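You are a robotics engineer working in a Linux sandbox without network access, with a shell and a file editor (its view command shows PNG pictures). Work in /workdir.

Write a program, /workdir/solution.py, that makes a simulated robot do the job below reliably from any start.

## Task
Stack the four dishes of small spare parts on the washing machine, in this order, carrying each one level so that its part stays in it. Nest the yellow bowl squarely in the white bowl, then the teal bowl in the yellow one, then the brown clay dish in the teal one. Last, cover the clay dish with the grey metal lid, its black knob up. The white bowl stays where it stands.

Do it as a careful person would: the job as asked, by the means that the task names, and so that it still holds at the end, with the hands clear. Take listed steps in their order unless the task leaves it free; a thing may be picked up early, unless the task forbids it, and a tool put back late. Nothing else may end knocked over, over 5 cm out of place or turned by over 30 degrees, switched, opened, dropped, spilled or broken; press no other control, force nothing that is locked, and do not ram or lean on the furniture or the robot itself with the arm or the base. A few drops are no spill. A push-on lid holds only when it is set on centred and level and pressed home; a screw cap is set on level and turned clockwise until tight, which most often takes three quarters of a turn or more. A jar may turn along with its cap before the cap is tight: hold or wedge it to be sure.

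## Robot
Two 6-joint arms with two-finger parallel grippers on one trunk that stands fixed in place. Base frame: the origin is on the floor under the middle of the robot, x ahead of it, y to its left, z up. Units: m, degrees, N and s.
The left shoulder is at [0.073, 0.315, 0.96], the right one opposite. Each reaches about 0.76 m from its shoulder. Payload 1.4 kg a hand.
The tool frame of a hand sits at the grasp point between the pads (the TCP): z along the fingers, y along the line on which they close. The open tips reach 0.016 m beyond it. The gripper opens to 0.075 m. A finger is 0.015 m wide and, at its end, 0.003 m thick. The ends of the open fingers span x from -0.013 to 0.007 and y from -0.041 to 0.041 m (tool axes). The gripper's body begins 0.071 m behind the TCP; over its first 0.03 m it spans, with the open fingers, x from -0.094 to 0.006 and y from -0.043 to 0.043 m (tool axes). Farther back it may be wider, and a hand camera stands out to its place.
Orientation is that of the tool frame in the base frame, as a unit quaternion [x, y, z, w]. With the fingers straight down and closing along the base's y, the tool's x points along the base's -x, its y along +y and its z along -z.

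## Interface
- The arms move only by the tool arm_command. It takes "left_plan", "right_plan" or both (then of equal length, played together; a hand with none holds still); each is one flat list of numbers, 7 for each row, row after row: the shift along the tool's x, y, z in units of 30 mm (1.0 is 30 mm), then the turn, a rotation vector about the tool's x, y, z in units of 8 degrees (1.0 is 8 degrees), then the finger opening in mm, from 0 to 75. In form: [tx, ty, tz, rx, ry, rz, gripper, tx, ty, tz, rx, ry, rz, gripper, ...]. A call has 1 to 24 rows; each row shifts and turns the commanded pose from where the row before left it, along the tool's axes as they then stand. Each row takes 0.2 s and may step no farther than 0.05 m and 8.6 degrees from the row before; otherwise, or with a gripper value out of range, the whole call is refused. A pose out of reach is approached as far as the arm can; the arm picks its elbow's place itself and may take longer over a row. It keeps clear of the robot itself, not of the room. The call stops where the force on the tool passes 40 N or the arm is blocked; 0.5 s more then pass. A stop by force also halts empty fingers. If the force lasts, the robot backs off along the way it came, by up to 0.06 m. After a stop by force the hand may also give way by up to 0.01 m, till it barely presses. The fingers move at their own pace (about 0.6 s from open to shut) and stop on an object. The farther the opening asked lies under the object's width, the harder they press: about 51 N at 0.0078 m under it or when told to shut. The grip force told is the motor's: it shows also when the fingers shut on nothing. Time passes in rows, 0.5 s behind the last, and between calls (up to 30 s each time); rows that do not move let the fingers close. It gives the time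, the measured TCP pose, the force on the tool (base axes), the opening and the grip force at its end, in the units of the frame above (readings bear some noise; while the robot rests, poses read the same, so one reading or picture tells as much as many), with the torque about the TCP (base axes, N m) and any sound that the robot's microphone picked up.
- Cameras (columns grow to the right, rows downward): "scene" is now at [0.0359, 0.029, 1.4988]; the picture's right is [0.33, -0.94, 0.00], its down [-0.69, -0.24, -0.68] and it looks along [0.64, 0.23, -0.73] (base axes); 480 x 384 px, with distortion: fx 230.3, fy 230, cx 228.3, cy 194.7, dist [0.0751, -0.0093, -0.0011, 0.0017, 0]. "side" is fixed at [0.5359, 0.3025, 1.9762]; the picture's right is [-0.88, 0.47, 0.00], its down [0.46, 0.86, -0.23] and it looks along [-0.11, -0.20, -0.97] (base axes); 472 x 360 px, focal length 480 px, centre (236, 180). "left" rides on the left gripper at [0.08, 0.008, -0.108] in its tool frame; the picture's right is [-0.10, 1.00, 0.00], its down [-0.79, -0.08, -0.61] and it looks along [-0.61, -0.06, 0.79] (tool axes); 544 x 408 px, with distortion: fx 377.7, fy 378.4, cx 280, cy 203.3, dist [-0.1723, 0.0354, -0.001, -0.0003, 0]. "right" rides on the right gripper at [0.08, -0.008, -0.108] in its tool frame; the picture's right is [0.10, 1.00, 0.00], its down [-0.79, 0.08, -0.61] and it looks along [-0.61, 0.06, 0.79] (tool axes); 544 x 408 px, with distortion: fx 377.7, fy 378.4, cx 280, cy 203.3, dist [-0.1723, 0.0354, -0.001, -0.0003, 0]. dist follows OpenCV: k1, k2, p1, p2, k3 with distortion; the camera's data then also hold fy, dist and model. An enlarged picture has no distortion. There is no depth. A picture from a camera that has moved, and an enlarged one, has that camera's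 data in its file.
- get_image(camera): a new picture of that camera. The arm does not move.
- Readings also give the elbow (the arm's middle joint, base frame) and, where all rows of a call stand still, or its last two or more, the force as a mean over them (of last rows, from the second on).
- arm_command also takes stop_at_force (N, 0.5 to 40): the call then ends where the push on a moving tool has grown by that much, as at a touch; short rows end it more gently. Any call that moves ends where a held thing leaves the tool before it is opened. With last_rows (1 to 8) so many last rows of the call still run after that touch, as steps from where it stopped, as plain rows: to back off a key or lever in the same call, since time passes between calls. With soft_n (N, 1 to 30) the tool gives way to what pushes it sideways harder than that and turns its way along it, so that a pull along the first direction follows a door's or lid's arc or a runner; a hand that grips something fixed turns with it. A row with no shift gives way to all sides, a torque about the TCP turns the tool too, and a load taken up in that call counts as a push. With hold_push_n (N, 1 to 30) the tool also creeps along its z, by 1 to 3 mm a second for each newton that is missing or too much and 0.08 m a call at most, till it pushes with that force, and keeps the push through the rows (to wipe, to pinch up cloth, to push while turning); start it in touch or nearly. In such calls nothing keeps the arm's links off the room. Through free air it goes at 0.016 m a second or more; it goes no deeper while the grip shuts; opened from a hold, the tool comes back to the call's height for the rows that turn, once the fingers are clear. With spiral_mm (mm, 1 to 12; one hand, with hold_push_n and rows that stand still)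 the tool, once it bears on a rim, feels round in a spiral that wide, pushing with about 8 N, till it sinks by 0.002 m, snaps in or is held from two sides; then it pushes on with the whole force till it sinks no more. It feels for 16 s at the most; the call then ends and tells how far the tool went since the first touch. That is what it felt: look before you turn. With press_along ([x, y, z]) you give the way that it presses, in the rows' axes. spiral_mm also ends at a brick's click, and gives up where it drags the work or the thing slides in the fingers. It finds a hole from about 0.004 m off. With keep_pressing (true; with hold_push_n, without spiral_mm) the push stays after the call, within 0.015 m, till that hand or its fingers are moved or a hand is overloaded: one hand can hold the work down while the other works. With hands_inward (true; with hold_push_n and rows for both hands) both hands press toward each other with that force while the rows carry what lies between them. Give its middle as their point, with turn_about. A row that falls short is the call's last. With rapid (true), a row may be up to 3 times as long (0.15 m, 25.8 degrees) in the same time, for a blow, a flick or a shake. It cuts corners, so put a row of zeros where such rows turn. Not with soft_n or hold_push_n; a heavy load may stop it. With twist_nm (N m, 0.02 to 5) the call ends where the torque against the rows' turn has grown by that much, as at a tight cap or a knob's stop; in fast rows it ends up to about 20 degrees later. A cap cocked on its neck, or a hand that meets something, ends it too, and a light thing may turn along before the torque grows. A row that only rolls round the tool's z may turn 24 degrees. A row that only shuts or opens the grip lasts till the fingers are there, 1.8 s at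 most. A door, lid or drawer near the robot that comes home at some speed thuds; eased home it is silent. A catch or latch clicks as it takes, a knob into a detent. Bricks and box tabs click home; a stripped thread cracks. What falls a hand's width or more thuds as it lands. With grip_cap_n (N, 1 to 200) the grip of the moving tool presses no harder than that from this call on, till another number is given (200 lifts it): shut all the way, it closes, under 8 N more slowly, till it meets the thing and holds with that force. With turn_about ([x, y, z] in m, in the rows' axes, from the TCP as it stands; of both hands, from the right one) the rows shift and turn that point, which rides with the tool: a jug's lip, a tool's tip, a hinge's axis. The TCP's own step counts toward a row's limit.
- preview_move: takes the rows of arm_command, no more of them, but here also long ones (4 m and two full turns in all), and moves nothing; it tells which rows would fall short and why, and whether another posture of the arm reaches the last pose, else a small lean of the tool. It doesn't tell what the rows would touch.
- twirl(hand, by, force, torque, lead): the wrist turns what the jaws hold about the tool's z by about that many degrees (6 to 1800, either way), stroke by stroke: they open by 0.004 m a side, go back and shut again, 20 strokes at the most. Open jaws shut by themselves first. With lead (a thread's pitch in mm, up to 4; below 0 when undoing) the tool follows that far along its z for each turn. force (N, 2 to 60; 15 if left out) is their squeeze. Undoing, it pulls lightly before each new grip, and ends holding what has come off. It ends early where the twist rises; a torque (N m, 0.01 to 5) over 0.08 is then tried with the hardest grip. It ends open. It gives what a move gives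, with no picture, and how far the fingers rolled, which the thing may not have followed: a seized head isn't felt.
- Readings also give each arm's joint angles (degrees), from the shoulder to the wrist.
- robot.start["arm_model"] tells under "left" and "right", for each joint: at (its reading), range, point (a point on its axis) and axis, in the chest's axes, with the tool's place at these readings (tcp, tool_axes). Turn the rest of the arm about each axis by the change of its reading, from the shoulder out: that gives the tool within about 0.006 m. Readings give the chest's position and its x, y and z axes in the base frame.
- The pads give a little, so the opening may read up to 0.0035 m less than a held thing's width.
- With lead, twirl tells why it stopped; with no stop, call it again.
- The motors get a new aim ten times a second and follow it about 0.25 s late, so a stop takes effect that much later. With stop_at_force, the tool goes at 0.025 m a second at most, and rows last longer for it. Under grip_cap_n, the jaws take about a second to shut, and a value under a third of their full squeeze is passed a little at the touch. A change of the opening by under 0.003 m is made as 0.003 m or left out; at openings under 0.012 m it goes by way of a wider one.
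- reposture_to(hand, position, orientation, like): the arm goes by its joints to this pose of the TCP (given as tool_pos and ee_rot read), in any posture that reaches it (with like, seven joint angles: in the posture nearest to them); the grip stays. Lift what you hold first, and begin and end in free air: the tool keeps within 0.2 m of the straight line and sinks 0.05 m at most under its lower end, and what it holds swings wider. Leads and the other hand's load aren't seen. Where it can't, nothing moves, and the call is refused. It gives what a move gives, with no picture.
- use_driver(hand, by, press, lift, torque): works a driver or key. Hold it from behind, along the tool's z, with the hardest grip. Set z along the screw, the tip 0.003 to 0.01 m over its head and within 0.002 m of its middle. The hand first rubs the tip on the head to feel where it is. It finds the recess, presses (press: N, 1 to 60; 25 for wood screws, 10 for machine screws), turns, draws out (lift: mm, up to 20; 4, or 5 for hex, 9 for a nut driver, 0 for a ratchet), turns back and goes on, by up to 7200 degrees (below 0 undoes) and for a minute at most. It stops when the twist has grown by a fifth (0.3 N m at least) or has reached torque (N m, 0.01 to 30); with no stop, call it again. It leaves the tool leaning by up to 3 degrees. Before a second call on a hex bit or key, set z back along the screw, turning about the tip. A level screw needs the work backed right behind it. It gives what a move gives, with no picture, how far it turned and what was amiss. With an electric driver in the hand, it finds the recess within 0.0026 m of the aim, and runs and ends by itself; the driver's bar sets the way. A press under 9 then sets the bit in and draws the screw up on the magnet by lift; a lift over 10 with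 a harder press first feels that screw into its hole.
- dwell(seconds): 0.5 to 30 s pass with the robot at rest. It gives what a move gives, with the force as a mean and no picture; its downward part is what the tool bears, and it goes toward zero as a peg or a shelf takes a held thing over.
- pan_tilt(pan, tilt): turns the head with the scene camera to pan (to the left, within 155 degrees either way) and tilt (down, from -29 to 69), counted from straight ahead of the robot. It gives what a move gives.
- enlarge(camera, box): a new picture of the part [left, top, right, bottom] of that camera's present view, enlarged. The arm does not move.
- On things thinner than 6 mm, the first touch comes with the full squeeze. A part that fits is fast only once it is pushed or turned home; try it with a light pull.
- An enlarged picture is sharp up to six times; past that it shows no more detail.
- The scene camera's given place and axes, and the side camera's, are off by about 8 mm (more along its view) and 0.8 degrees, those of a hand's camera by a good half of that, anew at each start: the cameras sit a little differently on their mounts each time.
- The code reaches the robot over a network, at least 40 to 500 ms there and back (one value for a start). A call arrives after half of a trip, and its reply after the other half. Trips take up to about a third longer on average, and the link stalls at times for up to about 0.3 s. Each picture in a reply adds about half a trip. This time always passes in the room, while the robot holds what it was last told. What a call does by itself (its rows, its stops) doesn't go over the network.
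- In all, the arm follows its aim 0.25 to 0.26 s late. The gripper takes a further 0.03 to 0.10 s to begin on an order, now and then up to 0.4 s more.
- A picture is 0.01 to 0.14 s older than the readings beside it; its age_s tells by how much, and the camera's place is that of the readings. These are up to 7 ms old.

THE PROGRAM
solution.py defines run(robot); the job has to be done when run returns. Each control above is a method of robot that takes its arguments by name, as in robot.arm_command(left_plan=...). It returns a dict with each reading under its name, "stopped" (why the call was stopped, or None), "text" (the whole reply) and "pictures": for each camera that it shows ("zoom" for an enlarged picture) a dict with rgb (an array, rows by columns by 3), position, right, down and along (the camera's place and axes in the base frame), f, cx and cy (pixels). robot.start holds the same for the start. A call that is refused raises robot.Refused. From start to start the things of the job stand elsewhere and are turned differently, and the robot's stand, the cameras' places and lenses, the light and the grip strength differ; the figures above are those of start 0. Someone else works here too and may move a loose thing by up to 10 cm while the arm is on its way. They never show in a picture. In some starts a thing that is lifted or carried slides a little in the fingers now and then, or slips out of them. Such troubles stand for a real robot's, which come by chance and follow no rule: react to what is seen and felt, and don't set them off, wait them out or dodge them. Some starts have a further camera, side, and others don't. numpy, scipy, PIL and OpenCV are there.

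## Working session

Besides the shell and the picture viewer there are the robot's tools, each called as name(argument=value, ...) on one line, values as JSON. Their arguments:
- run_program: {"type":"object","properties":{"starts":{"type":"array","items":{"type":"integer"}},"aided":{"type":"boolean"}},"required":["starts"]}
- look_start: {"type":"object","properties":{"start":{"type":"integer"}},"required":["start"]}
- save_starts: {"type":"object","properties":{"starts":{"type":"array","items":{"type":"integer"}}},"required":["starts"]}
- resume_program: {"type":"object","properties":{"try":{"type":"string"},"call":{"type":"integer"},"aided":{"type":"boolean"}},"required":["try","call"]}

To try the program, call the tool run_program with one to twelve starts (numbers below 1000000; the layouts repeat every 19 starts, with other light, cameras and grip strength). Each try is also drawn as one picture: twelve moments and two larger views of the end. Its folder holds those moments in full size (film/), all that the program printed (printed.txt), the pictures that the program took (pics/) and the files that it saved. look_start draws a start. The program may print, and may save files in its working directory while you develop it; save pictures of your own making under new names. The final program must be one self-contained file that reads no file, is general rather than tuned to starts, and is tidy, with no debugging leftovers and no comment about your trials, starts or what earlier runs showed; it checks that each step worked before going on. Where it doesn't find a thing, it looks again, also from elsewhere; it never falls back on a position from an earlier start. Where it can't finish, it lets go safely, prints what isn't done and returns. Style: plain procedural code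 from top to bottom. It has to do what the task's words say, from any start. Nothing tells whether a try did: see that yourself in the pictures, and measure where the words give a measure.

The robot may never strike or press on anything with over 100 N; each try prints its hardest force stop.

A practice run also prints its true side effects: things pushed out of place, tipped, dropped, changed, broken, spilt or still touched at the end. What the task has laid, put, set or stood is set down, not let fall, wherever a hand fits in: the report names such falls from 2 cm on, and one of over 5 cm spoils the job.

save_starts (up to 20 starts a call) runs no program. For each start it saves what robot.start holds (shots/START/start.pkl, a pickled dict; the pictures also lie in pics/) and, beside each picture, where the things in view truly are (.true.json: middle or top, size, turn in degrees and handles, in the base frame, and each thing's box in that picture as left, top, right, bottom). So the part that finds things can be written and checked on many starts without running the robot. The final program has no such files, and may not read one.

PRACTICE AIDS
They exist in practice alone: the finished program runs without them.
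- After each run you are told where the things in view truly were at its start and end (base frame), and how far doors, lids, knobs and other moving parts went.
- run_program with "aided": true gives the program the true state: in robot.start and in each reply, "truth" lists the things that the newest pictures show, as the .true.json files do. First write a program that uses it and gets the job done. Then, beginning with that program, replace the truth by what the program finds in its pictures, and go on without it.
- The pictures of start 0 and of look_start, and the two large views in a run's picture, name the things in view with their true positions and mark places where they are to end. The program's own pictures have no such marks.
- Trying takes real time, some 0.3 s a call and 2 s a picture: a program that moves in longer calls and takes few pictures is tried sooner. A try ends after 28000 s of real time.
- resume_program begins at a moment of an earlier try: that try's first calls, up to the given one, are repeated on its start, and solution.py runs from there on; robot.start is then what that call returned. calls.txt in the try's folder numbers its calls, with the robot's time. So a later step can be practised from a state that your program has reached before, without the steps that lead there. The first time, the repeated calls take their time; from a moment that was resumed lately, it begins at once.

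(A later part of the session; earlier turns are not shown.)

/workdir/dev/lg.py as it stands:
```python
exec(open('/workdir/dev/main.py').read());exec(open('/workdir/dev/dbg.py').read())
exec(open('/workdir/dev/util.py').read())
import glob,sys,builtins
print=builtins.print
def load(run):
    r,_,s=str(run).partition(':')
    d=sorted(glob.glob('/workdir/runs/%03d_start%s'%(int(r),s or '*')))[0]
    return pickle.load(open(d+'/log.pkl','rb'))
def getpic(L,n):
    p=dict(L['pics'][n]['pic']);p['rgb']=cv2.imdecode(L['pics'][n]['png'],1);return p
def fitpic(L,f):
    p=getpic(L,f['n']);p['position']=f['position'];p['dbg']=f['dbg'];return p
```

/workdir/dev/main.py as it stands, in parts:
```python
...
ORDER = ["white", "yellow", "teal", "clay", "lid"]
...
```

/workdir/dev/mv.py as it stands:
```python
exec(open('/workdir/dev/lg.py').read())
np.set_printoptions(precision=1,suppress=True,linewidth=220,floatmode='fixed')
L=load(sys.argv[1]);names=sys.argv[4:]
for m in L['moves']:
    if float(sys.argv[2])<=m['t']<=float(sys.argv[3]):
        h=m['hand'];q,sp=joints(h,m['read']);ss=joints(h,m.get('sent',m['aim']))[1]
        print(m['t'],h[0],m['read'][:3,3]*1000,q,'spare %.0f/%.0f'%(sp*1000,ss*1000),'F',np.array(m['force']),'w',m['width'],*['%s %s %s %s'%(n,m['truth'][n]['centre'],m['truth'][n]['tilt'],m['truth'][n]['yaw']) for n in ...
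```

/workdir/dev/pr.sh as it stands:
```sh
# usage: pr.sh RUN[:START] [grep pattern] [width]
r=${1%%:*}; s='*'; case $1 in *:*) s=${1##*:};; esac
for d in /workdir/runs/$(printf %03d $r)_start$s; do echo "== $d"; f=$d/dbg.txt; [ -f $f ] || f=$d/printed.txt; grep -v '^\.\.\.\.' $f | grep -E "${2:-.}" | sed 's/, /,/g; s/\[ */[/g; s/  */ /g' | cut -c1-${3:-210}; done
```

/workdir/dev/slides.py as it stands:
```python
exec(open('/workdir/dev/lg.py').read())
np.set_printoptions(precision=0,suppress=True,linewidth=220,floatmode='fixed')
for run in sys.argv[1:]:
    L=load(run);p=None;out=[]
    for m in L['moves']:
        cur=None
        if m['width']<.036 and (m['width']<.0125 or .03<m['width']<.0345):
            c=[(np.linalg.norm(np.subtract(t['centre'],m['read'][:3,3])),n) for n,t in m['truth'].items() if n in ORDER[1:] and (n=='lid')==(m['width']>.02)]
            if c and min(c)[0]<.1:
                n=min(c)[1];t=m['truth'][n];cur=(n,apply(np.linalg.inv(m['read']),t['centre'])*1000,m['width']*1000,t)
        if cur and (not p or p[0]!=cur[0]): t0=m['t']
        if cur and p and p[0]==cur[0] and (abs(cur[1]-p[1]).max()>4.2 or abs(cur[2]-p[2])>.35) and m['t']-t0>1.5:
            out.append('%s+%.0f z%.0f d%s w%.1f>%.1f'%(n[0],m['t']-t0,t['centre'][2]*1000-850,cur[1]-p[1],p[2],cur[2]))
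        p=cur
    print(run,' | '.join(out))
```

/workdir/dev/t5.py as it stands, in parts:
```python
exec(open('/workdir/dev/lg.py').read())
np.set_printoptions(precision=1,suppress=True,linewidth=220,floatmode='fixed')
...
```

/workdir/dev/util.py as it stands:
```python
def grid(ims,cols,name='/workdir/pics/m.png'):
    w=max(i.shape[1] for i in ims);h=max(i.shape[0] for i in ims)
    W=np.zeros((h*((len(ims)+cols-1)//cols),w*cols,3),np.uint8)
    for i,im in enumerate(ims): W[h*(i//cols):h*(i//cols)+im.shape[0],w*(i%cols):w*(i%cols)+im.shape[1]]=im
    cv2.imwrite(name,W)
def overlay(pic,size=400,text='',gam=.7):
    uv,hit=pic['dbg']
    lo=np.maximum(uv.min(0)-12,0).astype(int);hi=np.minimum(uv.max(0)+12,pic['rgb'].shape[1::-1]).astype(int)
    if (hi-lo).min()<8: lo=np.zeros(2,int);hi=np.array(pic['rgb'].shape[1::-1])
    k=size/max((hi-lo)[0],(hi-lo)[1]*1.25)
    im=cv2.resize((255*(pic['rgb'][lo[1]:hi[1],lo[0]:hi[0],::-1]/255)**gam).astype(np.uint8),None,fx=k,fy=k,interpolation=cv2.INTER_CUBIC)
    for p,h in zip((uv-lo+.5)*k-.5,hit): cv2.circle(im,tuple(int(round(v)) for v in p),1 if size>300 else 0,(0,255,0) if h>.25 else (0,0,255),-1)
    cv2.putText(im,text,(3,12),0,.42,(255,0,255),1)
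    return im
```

run_program(starts=[10,12,13,15,16,18], aided=true)

```text
start 10: the program ran to its end; ended at 356 s after 293 calls; force stops 0; side effects: none; picture: runs/019_start10/film.png
truly, at the start (base frame, m): plastic bowl middle [0.5, 0.168, 0.883], turned 90.0 degrees; breakfast bowl top [0.56, -0.032, 0.855], turned 90.0 degrees; plastic bowl middle [0.68, -0.222, 0.883], turned 90.0 degrees; mill bowl top [0.5, 0.168, 0.855], turned 90.0 degrees; clay bowl middle [0.68, 0.148, 0.878], turned 90.0 degrees; fruit bowl top [0.68, -0.222, 0.855], turned 90.0 degrees; pot lid middle [0.491, -0.237, 0.873], turned -161.0 degrees; clothes peg middle [0.483, 0.37, 0.855], turned 121.0 degrees; arm of a red peg middle [0.491, 0.377, 0.855], turned to -0.0 degrees (shut 0.0, open 22.0); washing machine start button middle [0.404, -0.275, 0.76], slid to -0.0 (shut 0.0, open 0.002); tumble dryer start button middle [0.384, 0.365, 0.76], slid to -0.0 (shut 0.0, open 0.002); clothes peg middle [0.506, 0.43, 0.855], turned 113.0 degrees; coat button middle [0.5, 0.168, 0.857], turned 90.0 degrees; arm of a blue peg middle [0.515, 0.436, 0.855], turned to -0.0 degrees (shut 0.0, open 22.0); washing machine power button middle [0.404, -0.17, 0.76], slid to -0.0 (shut 0.0, open 0.002); arm of a yellow peg middle [0.476, 0.469, 0.855], turned to -0.0 degrees (shut 0.0, open 22.0)
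truly, at the end (base frame, m): plastic bowl middle [0.565, -0.034, 0.904], turned 75.0 degrees; breakfast bowl top [0.565, -0.034, 0.855], turned 88.0 degrees; plastic bowl middle [0.566, -0.036, 0.935], turned 69.0 degrees; mill bowl top [0.565, -0.034, 0.876], turned 75.0 degrees; clay bowl middle [0.562, -0.033, 0.969], turned 79.0 degrees; fruit bowl top [0.567, -0.037, 0.907], turned 69.0 degrees; pot lid middle [0.562, -0.033, 1.02], turned -141.0 degrees; clothes peg middle [0.466, 0.474, 0.855], turned 53.0 degrees; arm of a pink peg middle [0.476, 0.545, 0.855], turned to -0.0 degrees (shut 0.0, open 22.0); clothes peg middle [0.481, 0.535, 0.855], turned -164.0 degrees; arm of a pink peg middle [0.465, 0.582, 0.855], turned to -0.0 degrees (shut 0.0, open 22.0); arm of a yellow peg middle [0.476, 0.469, 0.855], turned to -0.0 degrees (shut 0.0, open 22.0); clothes peg middle [0.465, 0.593, 0.855], turned -10.0 degrees; clothes peg middle [0.506, 0.43, 0.855], turned 113.0 degrees; arm of a blue peg middle [0.515, 0.436, 0.855], turned to -0.0 degrees (shut 0.0, open 22.0); arm of a green peg middle [0.538, 0.553, 0.855], turned to -0.0 degrees (shut 0.0, open 22.0)
truly, parts that move: arm of a red peg turns from 0 (shut) to 22 (open) degrees: -0 at the start, -0 to -0 on the way, -0 at the end; washing machine start button slides from 0 (shut) to 2 (open) mm: -0 at the start, -0 to -0 on the way, -0 at the end; tumble dryer start button slides from 0 (shut) to 2 (open) mm: -0 at the start, -0 to -0 on the way, -0 at the end; arm of a blue peg turns from 0 (shut) to 22 (open) degrees: -0 at the start, -0 to -0 on the way, -0 at the end; washing machine power button slides from 0 (shut) to 2 (open) mm: -0 at the start, -0 to -0 on the way, -0 at the end;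 arm of a yellow peg turns from 0 (shut) to 22 (open) degrees: -0 at the start, -0 to -0 on the way, -0 at the end; arm of a pink peg turns from 0 (shut) to 22 (open) degrees: -0 at the start, -0 to -0 on the way, -0 at the end; arm of a pink peg turns from 0 (shut) to 22 (open) degrees: -0 at the start, -0 to -0 on the way, -0 at the end
  !! t 116.4 stopped stopped in row 8 (right hand): the held thing left the tool; the commanded pose is now the measured
The teal bowl: the right arm didn't get there: stopped in row 8 (right hand): the held thing left the tool; the commande
Done: the dishes are stacked and covered.

start 12: the program ran to its end; ended at 322 s after 249 calls; force stops 0; side effects: none; picture: runs/019_start12/film.png
truly, at the start (base frame, m): plastic bowl middle [0.5, 0.252, 0.883], turned 90.0 degrees; breakfast bowl top [0.56, 0.052, 0.855], turned 90.0 degrees; plastic bowl middle [0.68, -0.138, 0.883], turned 90.0 degrees; mill bowl top [0.5, 0.252, 0.855], turned 90.0 degrees; clay bowl middle [0.68, 0.232, 0.878], turned 90.0 degrees; fruit bowl top [0.68, -0.138, 0.855], turned 90.0 degrees; pot lid middle [0.5, -0.158, 0.873], turned 90.0 degrees; washing machine start button middle [0.404, -0.175, 0.76], slid to -0.0 (shut 0.0, open 0.002); coat button middle [0.5, 0.252, 0.857], turned 90.0 degrees; washing machine soap drawer middle [0.487, 0.266, 0.77], slid to 0.0 (shut 0.0, open 0.2); tumble dryer start button middle [0.384, 0.465, 0.76], slid to -0.0 (shut 0.0, open 0.002); clothes peg middle [0.483, 0.47, 0.855], turned 121.0 degrees; arm of a red peg middle [0.491, 0.477, 0.855], turned to -0.0 degrees (shut 0.0, open 22.0); washing machine program dial middle [0.396, 0.085, 0.776], turned to -0.0 degrees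 (shut 0.0, open 315.0); clothes peg middle [0.506, 0.53, 0.855], turned 113.0 degrees; arm of a blue peg middle [0.515, 0.536, 0.855], turned to -0.0 degrees (shut 0.0, open 22.0)
truly, at the end (base frame, m): plastic bowl middle [0.56, 0.053, 0.903], turned 77.0 degrees; breakfast bowl top [0.561, 0.053, 0.855], turned 89.0 degrees; plastic bowl middle [0.561, 0.053, 0.93], turned 77.0 degrees; mill bowl top [0.56, 0.053, 0.875], turned 77.0 degrees; clay bowl middle [0.561, 0.055, 0.967], turned 77.0 degrees; fruit bowl top [0.56, 0.052, 0.902], turned 77.0 degrees; pot lid middle [0.565, 0.056, 1.018], turned 110.0 degrees; clothes peg middle [0.466, 0.574, 0.855], turned 53.0 degrees; arm of a yellow peg middle [0.476, 0.569, 0.855], turned to -0.0 degrees (shut 0.0, open 22.0); clothes peg middle [0.483, 0.47, 0.855], turned 121.0 degrees; arm of a red peg middle [0.491, 0.477, 0.855], turned to -0.0 degrees (shut 0.0, open 22.0); clothes peg middle [0.506, 0.53, 0.855], turned 113.0 degrees; arm of a blue peg middle [0.515, 0.536, 0.855], turned to -0.0 degrees (shut 0.0, open 22.0); clothes peg middle [0.481, 0.635, 0.855], turned -164.0 degrees; arm of a pink peg middle [0.476, 0.645, 0.855], turned to -0.0 degrees (shut 0.0, open 22.0); arm of a pink peg middle [0.465, 0.682, 0.855], turned to -0.0 degrees (shut 0.0, open 22.0)
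truly, parts that move: washing machine start button slides from 0 (shut) to 2 (open) mm: -0 at the start, -0 to -0 on the way, -0 at the end; washing machine soap drawer slides from 0 (shut) to 200 (open) mm: 0 at the start, 0 to 0 on the way, 0 at the end; tumble dryer start button slides from 0 (shut) to 2 (open) mm: -0 at the start, -0 to -0 on the way, -0 at the end; arm of a red peg turns from 0 (shut) to 22 (open) degrees: -0 at the start, -0 to -0 on the way, -0 at the end; washing machine program dial turns from 0 (shut) to 315 (open) degrees: -0 at the start, -0 to -0 on the way, -0 at the end; arm of a blue peg turns from 0 (shut) to 22 (open) degrees: -0 at the start, -0 to -0 on the way, -0 at the end; arm of a yellow peg turns from 0 (shut) to 22 (open) degrees: -0 at the start, -0 to -0 on the way, -0 at the end; arm of a green peg turns from 0 (shut) to 22 (open) degrees: -0 at the start, -0 to -0 on the way, -0 at the end
Done: the dishes are stacked and covered.

start 13: the program ran to its end; ended at 288 s after 250 calls; force stops 0; side effects: none; picture: runs/019_start13/film.png
truly, at the start (base frame, m): plastic bowl middle [0.421, 0.25, 0.883], turned 90.0 degrees; breakfast bowl top [0.481, 0.05, 0.855], turned 90.0 degrees; plastic bowl middle [0.601, -0.14, 0.883], turned 90.0 degrees; mill bowl top [0.421, 0.25, 0.855], turned 90.0 degrees; clay bowl middle [0.601, 0.23, 0.878], turned 90.0 degrees; fruit bowl top [0.601, -0.14, 0.855], turned 90.0 degrees; pot lid middle [0.421, -0.16, 0.873], turned 90.0 degrees; coat button middle [0.421, 0.25, 0.857], turned 90.0 degrees; clothes peg middle [0.433, 0.42, 0.855], turned 121.0 degrees; arm of a red peg middle [0.441, 0.427, 0.855], turned to -0.0 degrees (shut 0.0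, open 22.0); washing machine start button middle [0.354, -0.225, 0.76], slid to -0.0 (shut 0.0, open 0.002); washing machine soap drawer middle [0.437, 0.216, 0.77], slid to 0.0 (shut 0.0, open 0.2); clothes peg middle [0.456, 0.48, 0.855], turned 113.0 degrees; arm of a blue peg middle [0.465, 0.486, 0.855], turned to -0.0 degrees (shut 0.0, open 22.0); arm of a green peg middle [0.521, 0.471, 0.855], turned to -0.0 degrees (shut 0.0, open 22.0); thread reel middle [0.601, 0.23, 0.871], turned 90.0 degrees
truly, at the end (base frame, m): plastic bowl middle [0.483, 0.048, 0.906], turned 72.0 degrees; breakfast bowl top [0.482, 0.049, 0.855], turned 93.0 degrees; plastic bowl middle [0.481, 0.049, 0.933], turned 108.0 degrees; mill bowl top [0.485, 0.048, 0.878], turned 72.0 degrees; clay bowl middle [0.48, 0.049, 0.97], turned 66.0 degrees; fruit bowl top [0.482, 0.049, 0.905], turned 108.0 degrees; pot lid middle [0.481, 0.051, 1.021], turned 110.0 degrees; clothes peg middle [0.416, 0.524, 0.855], turned 53.0 degrees; arm of a yellow peg middle [0.426, 0.519, 0.855], turned to -0.0 degrees (shut 0.0, open 22.0); clothes peg middle [0.431, 0.585, 0.855], turned -164.0 degrees; arm of a pink peg middle [0.426, 0.595, 0.855], turned to -0.0 degrees (shut 0.0, open 22.0); clothes peg middle [0.456, 0.48, 0.855], turned 113.0 degrees; arm of a blue peg middle [0.465, 0.486, 0.855], turned to -0.0 degrees (shut 0.0, open 22.0); arm of a pink peg middle [0.415, 0.632, 0.855], turned to -0.0 degrees (shut 0.0, open 22.0); clothes peg middle [0.415, 0.643, 0.855], turned -10.0 degrees; clothes peg middle [0.433, 0.42, 0.855], turned 121.0 degrees
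truly, parts that move: arm of a red peg turns from 0 (shut) to 22 (open) degrees: -0 at the start, -0 to -0 on the way, -0 at the end; washing machine start button slides from 0 (shut) to 2 (open) mm: -0 at the start, -0 to -0 on the way, -0 at the end; washing machine soap drawer slides from 0 (shut) to 200 (open) mm: 0 at the start, 0 to 0 on the way, 0 at the end; arm of a blue peg turns from 0 (shut) to 22 (open) degrees: -0 at the start, -0 to -0 on the way, -0 at the end; arm of a green peg turns from 0 (shut) to 22 (open) degrees: -0 at the start, -0 to -0 on the way, -0 at the end; washing machine power button slides from 0 (shut) to 2 (open) mm: -0 at the start, -0 to -0 on the way, -0 at the end; arm of a yellow peg turns from 0 (shut) to 22 (open) degrees: -0 at the start, -0 to -0 on the way, -0 at the end; arm of a pink peg turns from 0 (shut) to 22 (open) degrees: -0 at the start, -0 to -0 on the way, -0 at the end
Done: the dishes are stacked and covered.

start 15: the program ran to its end; ended at 315 s after 251 calls; force stops 0; side effects: none; picture: runs/019_start15/film.png
truly, at the start (base frame, m): plastic bowl middle [0.5, 0.213, 0.883], turned 90.0 degrees; breakfast bowl top [0.56, 0.013, 0.855], turned 90.0 degrees; plastic bowl middle [0.68, -0.177, 0.883], turned 90.0 degrees; mill bowl top [0.5, 0.213, 0.855], turned 90.0 degrees; clay bowl middle [0.68, 0.193, 0.878], turned 90.0 degrees; fruit bowl top [0.68, -0.177, 0.855], turned 90.0 degrees; pot lid middle [0.5, -0.197, 0.873], turned 90.0 degrees; washing machine start button middle [0.404, -0.225, 0.76], slid to -0.0 (shut 0.0, open 0.002); tumble dryer start button middle [0.384, 0.415, 0.76], slid to -0.0 (shut 0.0, open 0.002); washing machine power button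 middle [0.404, -0.12, 0.76], slid to -0.0 (shut 0.0, open 0.002); coat button middle [0.5, 0.213, 0.857], turned 90.0 degrees; clothes peg middle [0.483, 0.42, 0.855], turned 121.0 degrees; arm of a red peg middle [0.491, 0.427, 0.855], turned to -0.0 degrees (shut 0.0, open 22.0); washing machine soap drawer middle [0.487, 0.216, 0.77], slid to 0.0 (shut 0.0, open 0.2); tumble dryer power button middle [0.384, 0.52, 0.76], slid to -0.0 (shut 0.0, open 0.002); clothes peg middle [0.506, 0.48, 0.855], turned 113.0 degrees
truly, at the end (base frame, m): plastic bowl middle [0.561, 0.013, 0.906], turned 72.0 degrees; breakfast bowl top [0.561, 0.013, 0.855], turned 90.0 degrees; plastic bowl middle [0.56, 0.013, 0.939], turned 99.0 degrees; mill bowl top [0.561, 0.014, 0.878], turned 72.0 degrees; clay bowl middle [0.562, 0.014, 0.976], turned 67.0 degrees; fruit bowl top [0.56, 0.012, 0.911], turned 99.0 degrees; pot lid middle [0.563, 0.015, 1.027], turned 108.0 degrees; clothes peg middle [0.466, 0.524, 0.855], turned 53.0 degrees; arm of a yellow peg middle [0.476, 0.519, 0.855], turned to -0.0 degrees (shut 0.0, open 22.0); clothes peg middle [0.481, 0.585, 0.855], turned -164.0 degrees; arm of a pink peg middle [0.476, 0.595, 0.855], turned to -0.0 degrees (shut 0.0, open 22.0); arm of a pink peg middle [0.465, 0.632, 0.855], turned to -0.0 degrees (shut 0.0, open 22.0); clothes peg middle [0.506, 0.48, 0.855], turned 113.0 degrees; clothes peg middle [0.465, 0.643, 0.855], turned -10.0 degrees; arm of a blue peg middle [0.515, 0.486, 0.855], turned to -0.0 degrees (shut 0.0, open 22.0); clothes peg middle [0.483, 0.42, 0.855], turned 121.0 degrees
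truly, parts that move: washing machine start button slides from 0 (shut) to 2 (open) mm: -0 at the start, -0 to -0 on the way, -0 at the end; tumble dryer start button slides from 0 (shut) to 2 (open) mm: -0 at the start, -0 to -0 on the way, -0 at the end; washing machine power button slides from 0 (shut) to 2 (open) mm: -0 at the start, -0 to -0 on the way, -0 at the end; arm of a red peg turns from 0 (shut) to 22 (open) degrees: -0 at the start, -0 to -0 on the way, -0 at the end; washing machine soap drawer slides from 0 (shut) to 200 (open) mm: 0 at the start, 0 to 0 on the way, 0 at the end; tumble dryer power button slides from 0 (shut) to 2 (open) mm: -0 at the start, -0 to -0 on the way, -0 at the end; arm of a yellow peg turns from 0 (shut) to 22 (open) degrees: -0 at the start, -0 to -0 on the way, -0 at the end; arm of a pink peg turns from 0 (shut) to 22 (open) degrees: -0 at the start, -0 to -0 on the way, -0 at the end
Done: the dishes are stacked and covered.

start 16: the program ran to its end; ended at 464 s after 287 calls; force stops 0; side effects: none; picture: runs/019_start16/film.png
truly, at the start (base frame, m): plastic bowl middle [0.544, 0.25, 0.883], turned 90.0 degrees; breakfast bowl top [0.604, 0.05, 0.855], turned 90.0 degrees; plastic bowl middle [0.724, -0.14, 0.883], turned 90.0 degrees; mill bowl top [0.544, 0.25, 0.855], turned 90.0 degrees; clay bowl middle [0.724, 0.23, 0.878], turned 90.0 degrees; fruit bowl top [0.724, -0.14, 0.855], turned 90.0 degrees; pot lid middle [0.514, -0.186, 0.873], turned 0.0 degrees; washing machine start button middle [0.404, -0.225, 0.76], slid to -0.0 (shut 0.0, open 0.002); clothes peg middle [0.483, 0.42, 0.855], turned 121.0 degrees; arm of a red peg middle [0.491, 0.427, 0.855], turned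 to -0.0 degrees (shut 0.0, open 22.0); coat button middle [0.544, 0.25, 0.857], turned 90.0 degrees; tumble dryer start button middle [0.384, 0.415, 0.76], slid to -0.0 (shut 0.0, open 0.002); washing machine soap drawer middle [0.487, 0.216, 0.77], slid to 0.0 (shut 0.0, open 0.2); clothes peg middle [0.506, 0.48, 0.855], turned 113.0 degrees; arm of a blue peg middle [0.515, 0.486, 0.855], turned to -0.0 degrees (shut 0.0, open 22.0); washing machine power button middle [0.404, -0.12, 0.76], slid to -0.0 (shut 0.0, open 0.002)
truly, at the end (base frame, m): plastic bowl middle [0.604, 0.058, 0.896], turned 91.0 degrees; breakfast bowl top [0.602, 0.057, 0.855], turned 91.0 degrees; plastic bowl middle [0.604, 0.058, 0.93], turned 107.0 degrees; mill bowl top [0.604, 0.058, 0.868], turned 91.0 degrees; clay bowl middle [0.604, 0.058, 0.967], turned 74.0 degrees; fruit bowl top [0.604, 0.058, 0.902], turned 107.0 degrees; pot lid middle [0.605, 0.057, 1.018], turned 21.0 degrees; clothes peg middle [0.466, 0.524, 0.855], turned 53.0 degrees; arm of a yellow peg middle [0.476, 0.519, 0.855], turned to -0.0 degrees (shut 0.0, open 22.0); clothes peg middle [0.481, 0.585, 0.855], turned -164.0 degrees; arm of a pink peg middle [0.476, 0.595, 0.855], turned to -0.0 degrees (shut 0.0, open 22.0); arm of a pink peg middle [0.465, 0.632, 0.855], turned to -0.0 degrees (shut 0.0, open 22.0); clothes peg middle [0.506, 0.48, 0.855], turned 113.0 degrees; arm of a blue peg middle [0.515, 0.486, 0.855], turned to -0.0 degrees (shut 0.0, open 22.0); clothes peg middle [0.465, 0.643, 0.855], turned -10.0 degrees; clothes peg middle [0.483, 0.42, 0.855], turned 121.0 degrees
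truly, parts that move: washing machine start button slides from 0 (shut) to 2 (open) mm: -0 at the start, -0 to -0 on the way, -0 at the end; arm of a red peg turns from 0 (shut) to 22 (open) degrees: -0 at the start, -0 to -0 on the way, -0 at the end; tumble dryer start button slides from 0 (shut) to 2 (open) mm: -0 at the start, -0 to -0 on the way, -0 at the end; washing machine soap drawer slides from 0 (shut) to 200 (open) mm: 0 at the start, 0 to 0 on the way, 0 at the end; arm of a blue peg turns from 0 (shut) to 22 (open) degrees: -0 at the start, -0 to -0 on the way, -0 at the end; washing machine power button slides from 0 (shut) to 2 (open) mm: -0 at the start, -0 to -0 on the way, -0 at the end; arm of a yellow peg turns from 0 (shut) to 22 (open) degrees: -0 at the start, -0 to -0 on the way, -0 at the end; arm of a green peg turns from 0 (shut) to 22 (open) degrees: -0 at the start, -0 to -0 on the way, -0 at the end
  !! t 343.6 stopped stopped in row 7 (left hand): the held thing left the tool; the commanded pose is now the measured 
The lid: the left arm didn't get there: stopped in row 7 (left hand): the held thing left the tool; the commanded pose i
Done: the dishes are stacked and covered.

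start 18: the program ran to its end; ended at 395 s after 304 calls; force stops 0; side effects: none; picture: runs/019_start18/film.png
truly, at the start (base frame, m): plastic bowl middle [0.45, 0.281, 0.883], turned 90.0 degrees; breakfast bowl top [0.51, 0.081, 0.855], turned 90.0 degrees; plastic bowl middle [0.63, -0.109, 0.883], turned 90.0 degrees; mill bowl top [0.45, 0.281, 0.855], turned 90.0 degrees; clay bowl middle [0.63, 0.261, 0.878], turned 90.0 degrees; fruit bowl top [0.63, -0.109, 0.855], turned 90.0 degrees; pot lid middle [0.435, -0.153, 0.873], turned -66.0 degrees; coat button middle [0.45, 0.281, 0.857], turned 90.0 degrees; washing machine start button middle [0.354, -0.225, 0.76], slid to -0.0 (shut 0.0, open 0.002); tumble dryer start button middle [0.334, 0.415, 0.76], slid to -0.0 (shut 0.0, open 0.002); clothes peg middle [0.433, 0.42, 0.855], turned 121.0 degrees; arm of a red peg middle [0.441, 0.427, 0.855], turned to -0.0 degrees (shut 0.0, open 22.0); washing machine soap drawer middle [0.437, 0.216, 0.77], slid to 0.0 (shut 0.0, open 0.2); washing machine power button middle [0.354, -0.12, 0.76], slid to -0.0 (shut 0.0, open 0.002); clothes peg middle [0.456, 0.48, 0.855], turned 113.0 degrees; arm of a blue peg middle [0.465, 0.486, 0.855], turned to -0.0 degrees (shut 0.0, open 22.0)
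truly, at the end (base frame, m): plastic bowl middle [0.512, 0.086, 0.9], turned 80.0 degrees; breakfast bowl top [0.512, 0.085, 0.855], turned 91.0 degrees; plastic bowl middle [0.512, 0.086, 0.933], turned 71.0 degrees; mill bowl top [0.512, 0.086, 0.872], turned 80.0 degrees; clay bowl middle [0.514, 0.083, 0.967], turned 76.0 degrees; fruit bowl top [0.511, 0.086, 0.905], turned 71.0 degrees; pot lid middle [0.513, 0.085, 1.018], turned -40.0 degrees; clothes peg middle [0.416, 0.524, 0.855], turned 53.0 degrees; arm of a yellow peg middle [0.426, 0.519, 0.855], turned to -0.0 degrees (shut 0.0, open 22.0); clothes peg middle [0.431, 0.585, 0.855], turned -164.0 degrees; arm of a pink peg middle [0.426, 0.595, 0.855], turned to -0.0 degrees (shut 0.0, open 22.0); clothes peg middle [0.456, 0.48, 0.855], turned 113.0 degrees; arm of a blue peg middle [0.465, 0.486, 0.855], turned to -0.0 degrees (shut 0.0, open 22.0); arm of a pink peg middle [0.415, 0.632, 0.855], turned to -0.0 degrees (shut 0.0, open 22.0); arm of a red peg middle [0.441, 0.427, 0.855], turned to -0.0 degrees (shut 0.0, open 22.0); clothes peg middle [0.433, 0.42, 0.855], turned 121.0 degrees
truly, parts that move: washing machine start button slides from 0 (shut) to 2 (open) mm: -0 at the start, -0 to -0 on the way, -0 at the end; tumble dryer start button slides from 0 (shut) to 2 (open) mm: -0 at the start, -0 to -0 on the way, -0 at the end; arm of a red peg turns from 0 (shut) to 22 (open) degrees: -0 at the start, -0 to -0 on the way, -0 at the end; washing machine soap drawer slides from 0 (shut) to 200 (open) mm: 0 at the start, 0 to 0 on the way, 0 at the end; washing machine power button slides from 0 (shut) to 2 (open) mm: -0 at the start, -0 to -0 on the way, -0 at the end; arm of a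 blue peg turns from 0 (shut) to 22 (open) degrees: -0 at the start, -0 to -0 on the way, -0 at the end; arm of a yellow peg turns from 0 (shut) to 22 (open) degrees: -0 at the start, -0 to -0 on the way, -0 at the end; arm of a pink peg turns from 0 (shut) to 22 (open) degrees: -0 at the start, -0 to -0 on the way, -0 at the end
The teal bowl: the yellow bowl doesn't show under it.
Done: the dishes are stacked and covered.
```

```bash
cd /workdir && sh dev/pr.sh 19 'plan|stands|The |Not|Giving|^==|clear' 190 | sed -E 's/ w 0.07[0-9]* [0-9.]+ F [^|]*//'; python3 dev/slides.py 19:10 19:12 19:13 19:15 19:16 19:18
```

```text
== /workdir/runs/019_start10
plan yellow left 120 120 45 0.4
 clear t 86.7| white [0.561,-0.032,0.883] -1 89.0 | yellow [0.561,-0.032,0.904] 1 76.0
 stands? yellow [0.9 0.1 3.3] [-0.8 0.6]
plan teal right -130 -130 45 0.4
The teal bowl: the right arm didn't get there: stopped in row 8 (right hand): the held thing left the tool; the commanded pose is now the measured one.
 stands? teal [132.4 -169.5 -46.6] [0.6 0.1]
 stands? yellow [-0. -0.4 3.4] [-0.7 0.6]
plan teal right -110 -130 50 1.0
 clear t 205.6| yellow [0.561,-0.032,0.904] 0 76.0 | teal [0.562,-0.031,0.937] 2 66.0
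 stands? teal [0.5 0.2 3.3] [-0.8 -0.9]
plan clay left 120 120 50 1.4
 clear t 287.9| teal [0.565,-0.036,0.935] 4 69.0 | clay [0.562,-0.033,0.97] 0 79.0
 stands? clay [0.2 -0.6 1.8] [-0.7 0.8]
plan lid right -90 -90 50 1.0
 clear t 356.1| clay [0.562,-0.033,0.969] 1 79.0 | lid [0.562,-0.033,1.02] 1 -141.0
 stands? lid [-0.8 -0.3 0.7] [-0.5 0.1]
== /workdir/runs/019_start12
plan yellow left 120 120 40 0.3
 clear t 87.6| white [0.561,0.053,0.883] -1 89.0 | yellow [0.561,0.053,0.904] 1 77.0
 stands? yellow [0.3 0.8 3.7] [-0.7 0.2]
plan teal right -110 -120 50 1.2
 clear t 162.8| yellow [0.56,0.053,0.904] 1 77.0 | teal [0.561,0.053,0.935] 1 83.0
 stands? teal [0.7 -0.3 1.2] [-0.2 -0.6]
plan clay left 120 130 40 0.4
 clear t 244.1| teal [0.561,0.052,0.934] 1 82.0 | clay [0.561,0.055,0.971] 1 84.0
 stands? clay [-0.9 1.9 5.1] [0.1 -0. ]
plan lid left 90 90 50 1.0
 clear t 321.7| clay [0.561,0.055,0.967] 1 77.0 | lid [0.565,0.056,1.018] 1 110.0
 stands? lid [2.5 0.3 -2.3] [0.3 -0.2]
== /workdir/runs/019_start13
plan yellow left 120 120 40 0.3
 clear t 75.5| white [0.481,0.05,0.883] -1 90.0 | yellow [0.482,0.05,0.906] 4 69.0
 stands? yellow [-0.4 0.4 5.6] [-3. 1.1]
plan teal right -130 -130 40 0.3
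 clear t 145.3| yellow [0.484,0.048,0.906] 4 72.0 | teal [0.481,0.049,0.933] 2 108.0
 stands? teal [0.4 -0.5 -2.8] [-1.3 0.6]
plan clay left 120 120 40 0.4
 clear t 218.1| teal [0.481,0.049,0.933] 1 108.0 | clay [0.48,0.049,0.97] 2 66.0
 stands? clay [-1. -0.2 5.3] [-0.6 1.1]
plan lid left 90 90 40 0.2
 clear t 288.0| clay [0.48,0.049,0.97] 2 66.0 | lid [0.481,0.051,1.021] 2 110.0
 stands? lid [1.6 0.8 0.7] [-0.4 1.3]
== /workdir/runs/019_start15
plan yellow left 120 120 45 0.4
 clear t 82.9| white [0.56,0.013,0.883] -1 90.0 | yellow [0.56,0.013,0.906] 1 73.0
 stands? yellow [0.4 0.1 5.6] [-0. 0.1]
plan teal right -130 -130 45 0.4
 clear t 160.8| yellow [0.56,0.013,0.906] 1 73.0 | teal [0.561,0.013,0.939] 2 98.0
 stands? teal [-0.3 -0.1 4.6] [-0.7 -0.7]
plan clay left 130 120 50 1.4
 clear t 246.0| teal [0.56,0.013,0.939] 1 98.0 | clay [0.562,0.014,0.976] 1 67.0
 stands? clay [0.4 1. 5.1] [-0.6 1.1]
plan lid right -90 -90 55 2.2
 clear t 314.5| clay [0.562,0.014,0.976] 1 67.0 | lid [0.563,0.015,1.027] 1 108.0
 stands? lid [0.1 0.9 1.8] [-0.4 0.9]
== /workdir/runs/019_start16
plan yellow left 120 130 45 0.4
 clear t 111.9| white [0.602,0.057,0.883] -1 91.0 | yellow [0.604,0.057,0.896] 0 91.0
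 stands? yellow [-4. 7. -2.7] [-2. 0.1]
plan teal right -120 -120 55 3.5
 clear t 199.0| yellow [0.604,0.058,0.896] 0 91.0 | teal [0.604,0.059,0.93] 1 107.0
 stands? teal [2. 1.2 4.2] [-0.3 -0.7]
plan clay left 120 120 50 2.0
 clear t 304.6| teal [0.604,0.058,0.93] 0 108.0 | clay [0.604,0.058,0.967] 0 74.0
 stands? clay [-1. -0.5 5.7] [-0.5 0.1]
plan lid left 90 90 55 4.9
The lid: the left arm didn't get there: stopped in row 7 (left hand): the held thing left the tool; the commanded pose is now the measured one.
 stands? lid [-88.6 -239. -143.2] [-0.7 0.4]
 stands? clay [0.3 0.5 6.1] [-0.5 0.1]
plan lid left 90 90 55 4.6
 clear t 463.3| clay [0.604,0.058,0.967] 0 74.0 | lid [0.605,0.057,1.018] 0 21.0
 stands? lid [1.3 -0.4 0.9] [-0.3 0.3]
== /workdir/runs/019_start18
plan yellow left 120 120 40 0.3
 clear t 82.3| white [0.511,0.084,0.883] -1 91.0 | yellow [0.511,0.085,0.902] 1 80.0
 stands? yellow [0.8 3.1 1.9] [-0.5 -1.2]
plan teal right -130 -130 45 0.4
The teal bowl: the yellow bowl doesn't show under it.
 stands? teal [118.4 -212.2 -49.9] [0.5 -0.6]
 stands? yellow [-0.2 1.1 1.9] [-0.5 -1.2]
plan teal right -110 -130 45 0.6
 clear t 236.7| yellow [0.512,0.085,0.901] 0 81.0 | teal [0.512,0.085,0.934] 1 71.0
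 stands? teal [1.2 0.4 2.6] [-0.6 -1. ]
plan clay left 120 120 40 0.5
 clear t 316.8| teal [0.512,0.086,0.933] 2 71.0 | clay [0.514,0.083,0.968] 4 75.0
 stands? clay [0. -1. 3.3] [-3. 2.3]
plan lid left 90 90 45 0.7
 clear t 394.7| clay [0.514,0.083,0.967] 5 76.0 | lid [0.513,0.085,1.018] 5 -40.0
 stands? lid [-0.9 -0.8 2.3] [-3.7 2.5]
19:10 t+16 z146 d[-0.  1.  2.] w5.9>5.3
19:12 t+9 z144 d[-1. -1.  3.] w6.3>5.1 | t+12 z151 d[-4.  1.  1.] w5.1>4.2
19:13 
19:15 c+8 z102 d[1. 4. 3.] w6.3>5.3
19:16 t+10 z138 d[ 3. -1.  1.] w5.3>3.1
19:18 t+12 z135 d[ 3. -1.  5.] w2.4>2.4 | c+8 z98 d[1. 2. 5.] w4.2>4.2
```

```bash
cd /workdir && python3 dev/mv.py 19:10 104 120 teal | cut -c1-200; python3 dev/mv.py 19:16 330 347 lid | cut -c1-200; sh dev/pr.sh 19:18 '' 170 | grep -B14 -A8 "doesn't show"
```

```text
104.4 r [ 645.3 -282.7  900.5] [  5.8  47.1  64.0  29.8 -22.7  32.7] spare 49/51 F [12.8  2.5  0.3] w 0.045 teal [0.68, -0.222, 0.883] 0 90.0
105.4 r [ 645.2 -282.6  905.7] [  5.8  46.1  65.0  29.0 -22.6  32.8] spare 51/51 F [12.2  0.7  0.8] w 0.045 teal [0.68, -0.222, 0.883] 0 90.0
106.8 r [ 644.0 -282.3  905.4] [  5.9  46.1  64.8  29.6 -22.7  33.1] spare 50/51 F [ 4.5  1.4 -0.5] w 0.022 teal [0.68, -0.222, 0.883] 0 90.0
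109.3 r [ 643.5 -282.4  903.8] [  5.8  46.2  65.0  29.5 -22.6  33.1] spare 51/51 F [-0.3  0.0  0.0] w 0.0062 teal [0.685, -0.228, 0.885] 4 83.0
110.3 r [ 643.5 -282.5  903.8] [  5.8  46.2  65.0  29.5 -22.6  33.1] spare 51/51 F [-0.7 -0.7  0.9] w 0.0059 teal [0.685, -0.228, 0.885] 4 83.0
111.7 r [ 643.2 -282.8  916.6] [  5.8  46.1  62.1  32.8 -22.5  33.0] spare 45/44 F [-2.2  0.4 -2.8] w 0.0059 teal [0.684, -0.228, 0.897] 4 83.0
112.7 r [ 644.9 -282.1  922.5] [  5.9  46.1  60.8  33.7 -22.8  33.3] spare 43/44 F [ 2.5  0.3 -1.8] w 0.0059 teal [0.686, -0.229, 0.904] 4 83.0
113.8 r [ 640.9 -282.8  915.8] [  5.9  45.4  63.5  32.1 -22.7  33.1] spare 48/48 F [-1.8 -0.4 -1.8] w 0.0059 teal [0.682, -0.229, 0.897] 4 83.0
116.4 r [ 633.4 -256.0  973.1] [  9.1  45.7  49.4  47.1 -24.6  33.3] spare 25/24 F [-2.3 -0.2 -1.0] w 0.0 teal [0.699, -0.192, 0.887] 8 84.0
117.8 r [ 633.4 -256.5  973.0] [  9.0  45.7  49.5  47.1 -24.6  33.2] spare 25/25 F [-3.4 -1.1 -0.7] w 0.0109 teal [0.694, -0.201, 0.883] 0 80.0
118.8 r [ 631.4 -256.1  977.4] [  9.1  45.7  48.5  48.5 -24.6  33.2] spare 24/22 F [ 8.3  0.8 -0.2] w 0.0109 teal [0.694, -0.201, 0.883] 0 80.0
330.2 l [ 520.3 -189.1  894.6] [-47.4  61.3  46.1  18.7   2.3   1.7] spare 20/19 F [-3.9  4.0  0.4] w 0.075 lid [0.514, -0.186, 0.873] 0 0.0
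332.4 l [ 520.0 -188.9  893.9] [-47.5  61.0  46.9  18.0   2.6   1.8] spare 21/19 F [ 2.5 -1.0  1.5] w 0.0513 lid [0.514, -0.186, 0.873] 0 0.0
335.4 l [ 520.3 -189.0  893.8] [-47.5  61.1  46.7  18.1   2.6   1.8] spare 21/19 F [-4.6  5.2 -0.3] w 0.0332 lid [0.515, -0.185, 0.873] 0 0.0
336.6 l [ 520.2 -189.0  893.6] [-47.5  61.1  46.8  18.0   2.6   1.8] spare 21/19 F [-7.8  9.5  0.6] w 0.0326 lid [0.515, -0.185, 0.873] 0 0.0
338.4 l [ 518.3 -186.1  900.7] [-47.4  61.4  43.5  22.5   2.3   2.1] spare 17/16 F [-3.1  4.1 -1.7] w 0.0326 lid [0.512, -0.182, 0.879] 2 0.0
339.7 l [ 520.1 -190.1  906.9] [-47.3  61.2  43.5  21.3   1.4   2.2] spare 17/16 F [ 4.0 -4.3 -2.0] w 0.0326 lid [0.513, -0.188, 0.885] 0 -1.0
343.6 l [ 521.5 -173.9  958.2] [-46.7  55.1  44.4  24.9   3.0   3.2] spare 18/16 F [-8.8 11.0 -4.7] w 0.0 lid [0.513, -0.181, 0.873] 0 0.0
345.1 l [ 522.9 -173.6  959.4] [-46.5  55.0  44.5  24.5   2.7   3.2] spare 19/18 F [-0.7 -0.6  0.5] w 0.0111 lid [0.513, -0.181, 0.873] 0 0.0
346.4 l [ 520.0 -171.0  957.7] [-46.6  54.9  44.4  25.9   2.8   3.2] spare 18/19 F [ 1.9 -1.7 -3.2] w 0.0111 lid [0.513, -0.181, 0.873] 0 0.0
 touch t 104.1 w 0.0026 9.3 F [-2.7,-0.4,-0.7] lag [0. 0. 0.] | yellow [0.511,0.085,0.902] 1 80.0 | teal [0.635,-0.111,0.884] 2 85.0 | part [3. 1.] 2
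 closed t 105.1 w 0.0024 15.5 F [-2.4,0.1,0.7] lag [0. 0. 0.] | yellow [0.511,0.085,0.902] 1 80.0 | teal [0.635,-0.112,0.884] 2 85.0 | part [3. 2.] 2
 fit 36 scene teal d [2.9 -3.3 -2.4] tilt [-0.7 -1. ] m 0.53 c 1 dbt 2.6 err [9. -3. -6.]
 lifted t 108.9 w 0.0024 15.8 F [5.7,2.3,1.0] lag [-3. -0. -7.] | yellow [0.511,0.085,0.902] 1 80.0 | teal [0.636,-0.111,0.895] 2 85.0 | part [4. 1.] 2
 fit 37 scene teal d [1.3 -2.8 1.2] tilt [0.2 0.1] m 0.61 c 1 dbt 2.3 err [9. -4. -7.]
 beside t 113.5 w 0.0024 15.5 F [-8.0,-3.8,-3.2] lag [-1. -1. -3.] | yellow [0.511,0.085,0.902] 1 80.0 | teal [0.607,-0.067,0.996] 1 89.0 | part [4. 0.] 1
 fit 38 scene yellow d [0.1 -0. -0.1] tilt [-0.6 -1.3] m 0.61 c 1 dbt 1.5 err [13. -2. -7.]
 way t 116.2 w 0.0024 15.7 F [1.0,0.4,-1.7] lag [-2. -1. -6.] | yellow [0.511,0.085,0.902] 1 80.0 | teal [0.578,-0.02,0.985] 3 94.0 | part [4. 1.] 3
 way t 120.1 w 0.0022 15.2 F [-4.9,-6.0,-3.7] lag [-1. -2. -3.] | yellow [0.511,0.085,0.902] 1 80.0 | teal [0.519,0.087,0.985] 4 106.0 | part [5. 2.] 4
 fit 39 scene teal d [1.6 3. -7.9] tilt [-2.8 0.8] m 0.68 c 1 dbt 1.9 err [10. -3. -4.]
 over [6.7 1.3 -5.2] 2.9
 fit 40 scene teal d [-2.4 3.1 -1.2] tilt [-0.3 -0.4] m 0.69 c 1 dbt 1.8 err [12. -3. -5.]
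 over [-1.2 2.9 -0.5] 0.5
 fit 40 scene yellow d [3.8 3.8 3.7] tilt [-0.6 -1.2] m 0.24 c 1 dbt 2.4 err [17. 2. -3.]
The teal bowl: the yellow bowl doesn't show under it.
 SETBACK t 122.5 w 0.0022 15.0 F [-5.6,-4.5,-3.9] lag [-1. -1. -2.] | yellow [0.511,0.085,0.902] 1 80.0 | teal [0.511,0.088,0.991] 2 106.0 | part [4. 2.] 2
 fit 41 scene teal d [-10.5 -4.3 -11. ] tilt [4.5 0.2] m 0.08 c 0 dbt 4.5 err [-121. 205. 30.]
 fit 42 scene teal d [1.5 -17.7 -0.3] tilt [0.5 -0.6] m 0.68 c 1 dbt 1.7 err [10. -2. -9.]
 stands? teal [118.4 -212.2 -49.9] [0.5 -0.6]
 fit 43 scene yellow d [-0. 0. 0.] tilt [-0.5 -1.2] m 0.62 c 1 dbt 1.5 err [13. -2. -7.]
 stands? yellow [-0.2 1.1 1.9] [-0.5 -1.2]
 fit 44 scene clay d [0.1 0.1 -0.1] tilt [-0.5 -0.8] m 0.48 c 1 dbt 1.6 err [17. -2. -6.]
 fit 45 scene lid d [-0.1 0. 0.1] tilt [-0.3 -0.5] m 0.82 c 1 dbt 1.2 err [10. 1. -7.]
```

```bash
cd /workdir && cat > dev/seat2.py <<'E'
exec(open('/workdir/dev/lg.py').read())
import re
np.set_printoptions(precision=1,suppress=True,linewidth=220,floatmode='fixed')
name=sys.argv[1];below=ORDER[ORDER.index(name)-1];back=int(sys.argv[2])
import glob
for run in sys.argv[3:]:
    L=load(run);ms=L['moves']
    r,s=run.split(':');txt=open(glob.glob('/workdir/runs/%03d_start%s/dbg.txt'%(int(r),s))[0]).read().split('\n')
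    bears={}
    for a,b in zip(txt,txt[1:]):
        if a.strip().startswith('bear'): bears[float(b.split()[2])]=re.sub(' +',' ',a.strip()[5:])
    for i,m in enumerate(ms[1:],1):
        t=ms[i-1]['truth'].get(name);u=ms[i-1]['truth'].get(below)
        if t and u and m['width']>ms[i-1]['width']+.008 and (ms[i-1]['width']<.0105 or name=='lid' and ms[i-1]['width']<.035) and m['hand']==ms[i-1]['hand'] and np.linalg.norm(np.subtract(t['centre'],m['read'][:3,3]))<.1 and t['centre'][2]>.89 and not any(k in m['truth'] and np.linalg.norm(np.subtract(m['truth'][k]['centre'],t['centre'])[:2])<.03 for k in ORDER[ORDER.index(name)+1:]):
            print(run)
            for k in ms[i-back:i+4]:
                t=k['truth'].get(name);u=k['truth'].get(below)
                if not(t and u): continue
                print(' ',k['t'],'sag %.0f z %.1f'%((k['aim'][2,3]-k['read'][2,3])*1000,k['read'][2,3]*1000),'w %.1f'%(k['width']*1000),'rel',(np.subtract(t['centre'],u['centre'])*1000).round().astype(int),'tilt',t['tilt'],u['tilt'],'low',(np.array(u['centre'])*1000).round().astype(int),bears.get(k['t'],''))
E
python3 dev/seat2.py clay 13 19:10 19:18; python3 dev/seat2.py yellow 9 19:13 19:16
```

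```text
19:18
  282.8 sag 18 z 1014.2 w 4.2 rel [-1  1 59] tilt 0 1 low [512  85 934] 
  284.2 sag 16 z 1012.7 w 4.2 rel [-1  1 58] tilt 0 1 low [512  85 934] [-1.1 0.5 26.6] [-0.2 -0.1] sunk 1.0 excess 3.0
  285.7 sag 15 z 1009.0 w 4.2 rel [-3  2 54] tilt 0 1 low [512  85 934] [-3.2 1.2 22.6] [ 0.5 -0.4] sunk 4.0 excess 0.0
  287.1 sag 18 z 1004.5 w 4.2 rel [-2  1 49] tilt 1 1 low [512  85 934] [-1.4 0.5 17.8] [ 0.6 -0.4] sunk 4.7 excess 0.0
  288.6 sag 17 z 1000.8 w 4.2 rel [-1  0 45] tilt 0 1 low [512  85 934] [-0.7 -0. 14.2] [ 0.4 -0.4] sunk 3.5 excess 0.0
  290.0 sag 20 z 994.2 w 4.2 rel [-1  0 39] tilt 0 1 low [512  85 934] [-0.7 -0.5 7.6] [ 0.3 -0.2] sunk 6.5 excess 0.0
  291.4 sag 18 z 991.4 w 4.2 rel [ 0 -3 36] tilt 1 1 low [512  86 934] [-0.3 -1.7 5.4] [0.1 0.1] sunk 2.2 excess 1.8
  292.8 sag 16 z 990.0 w 4.2 rel [ 1 -3 37] tilt 1 1 low [512  86 933] [-0.5 -1.9 5.4] [-0.5 0.4] sunk 0.6 excess 5.2
  294.3 sag 13 z 989.5 w 4.2 rel [ 1 -3 37] tilt 1 1 low [512  86 933] [-0.4 -1.7 5.3] [-0.5 0.4] sunk 0.3 excess 8.8
  295.7 sag 9 z 989.6 w 4.2 rel [ 1 -3 37] tilt 1 1 low [512  86 933] [-0.2 -1.5 5.5] [0. 0.4] sunk -0.1 excess 12.9
  297.1 sag 5 z 989.3 w 4.2 rel [ 1 -3 37] tilt 1 1 low [512  86 933] [-0.3 -1.5 5.6] [0. 0.4] sunk 0.2 excess 16.7
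  298.6 sag 2 z 989.1 w 4.2 rel [ 1 -2 37] tilt 1 2 low [512  86 933] [-0.3 -1.4 5.6] [0.1 0.2] sunk 0.3 excess 20.5
  300.0 sag 1 z 989.1 w 4.2 rel [ 1 -2 36] tilt 1 2 low [512  86 933] 
  301.4 sag 1 z 989.1 w 15.2 rel [ 2 -3 35] tilt 4 2 low [512  86 933] 
  302.5 sag 0 z 998.9 w 15.2 rel [ 2 -3 35] tilt 4 2 low [512  86 933] 
  303.5 sag 0 z 998.8 w 24.4 rel [ 2 -3 35] tilt 4 2 low [512  86 933] 
  305.8 sag 0 z 1037.6 w 24.4 rel [ 2 -3 35] tilt 4 2 low [512  86 933] 
19:13
  50.2 sag 5 z 950.5 w 2.6 rel [-1 -2 43] tilt 1 0 low [481  50 883] 
  51.4 sag 4 z 949.4 w 2.6 rel [ 0 -1 42] tilt 1 0 low [481  50 883] [-0.9 -1.2 25.1] [ 0.1 -0.1] sunk 0.8 excess 1.2
  52.6 sag 3 z 946.3 w 2.6 rel [ 1  0 39] tilt 1 0 low [481  50 883] [ 0.4 0.2 22.4] [-0.1 0. ] sunk 2.9 excess 0.0
  53.7 sag 5 z 940.1 w 2.6 rel [ 1  1 33] tilt 1 0 low [481  50 883] [-0.1 0.5 16.3] [ 0.2 -0.1] sunk 6.2 excess 0.0
  54.9 sag 5 z 936.3 w 2.6 rel [ 1  1 29] tilt 1 0 low [481  50 883] [-0. 0.8 12.2] [0.1 0.1] sunk 3.9 excess 0.0
  56.1 sag 3 z 934.0 w 2.6 rel [ 2  0 28] tilt 2 0 low [481  50 883] [ 0.9 0.3 10.5] [-0.2 0.3] sunk 2.0 excess 2.0
  57.3 sag 2 z 931.1 w 2.6 rel [ 2 -1 24] tilt 2 1 low [481  50 884] [ 0.4 -0.2 8.6] [-0.3 0.7] sunk 2.2 excess 3.7
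  58.4 sag -1 z 930.5 w 2.6 rel [ 1 -1 24] tilt 3 1 low [482  50 884] [ 0.7 -0.1 8.5] [-0.5 0.9] sunk 0.4 excess 7.4
  59.6 sag 1 z 930.9 w 2.6 rel [ 2  0 25] tilt 2 1 low [481  50 883] 
  61.0 sag 0 z 931.1 w 13.4 rel [ 1  0 23] tilt 4 0 low [481  50 883] 
  61.9 sag 4 z 936.9 w 13.4 rel [ 1  0 23] tilt 4 0 low [481  50 883] 
  62.7 sag 4 z 936.9 w 22.4 rel [ 1  0 23] tilt 4 0 low [481  50 883] 
  64.8 sag 2 z 977.6 w 22.4 rel [ 1  0 23] tilt 4 0 low [481  50 883] 
19:16
  74.8 sag 4 z 943.7 w 2.6 rel [-3  0 34] tilt 0 0 low [604  50 883] [-3. 0. 17.2] [ 0.4 -0. ] sunk 3.6 excess 0.0
  76.8 sag 3 z 942.9 w 2.6 rel [ 0 -1 34] tilt 0 0 low [604  50 883] [-0.6 -0.6 16.5] [0.1 0. ] sunk 0.7 excess 1.3
  78.8 sag 4 z 937.4 w 2.6 rel [-1  0 28] tilt 0 0 low [604  50 883] [-0.9 -0.6 11.1] [ 0.4 -0.1] sunk 5.5 excess 0.0
  80.7 sag 4 z 933.8 w 2.6 rel [ 0  0 24] tilt 0 0 low [604  50 883] [-0.3 0.2 7.5] [ 0.4 -0.2] sunk 3.7 excess 0.0
  82.8 sag 6 z 927.6 w 2.6 rel [ 1  0 18] tilt 0 0 low [604  50 883] [ 0.9 -0. 0.6] [-0.3 0.1] sunk 6.3 excess 0.0
  84.8 sag 4 z 925.0 w 2.6 rel [ 2 -1 16] tilt 1 0 low [604  50 883] [ 2.1 -0.4 -1.8] [-1.1 0.5] sunk 2.3 excess 1.7
  86.8 sag 1 z 924.8 w 2.6 rel [ 1  0 16] tilt 0 0 low [604  50 883] [ 1.3 -0.3 -2. ] [-0.6 0.2] sunk 0.4 excess 5.3
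  88.8 sag -3 z 924.7 w 2.6 rel [ 1  0 16] tilt 0 0 low [604  50 883] [ 1.2 -0.3 -2.1] [-0.5 0.3] sunk 0.1 excess 9.2
  90.8 sag 1 z 924.8 w 2.6 rel [ 1 -1 15] tilt 0 0 low [604  50 883] 
  92.4 sag -0 z 925.8 w 13.4 rel [ 2 -1 14] tilt 2 0 low [602  55 883] 
  93.7 sag 5 z 929.2 w 13.4 rel [ 2  0 13] tilt 1 0 low [602  55 883] 
  94.8 sag 3 z 931.7 w 22.4 rel [ 2  0 13] tilt 1 0 low [602  57 883] 
  97.4 sag 4 z 966.8 w 22.4 rel [ 2  0 13] tilt 0 0 low [602  57 883] 
```

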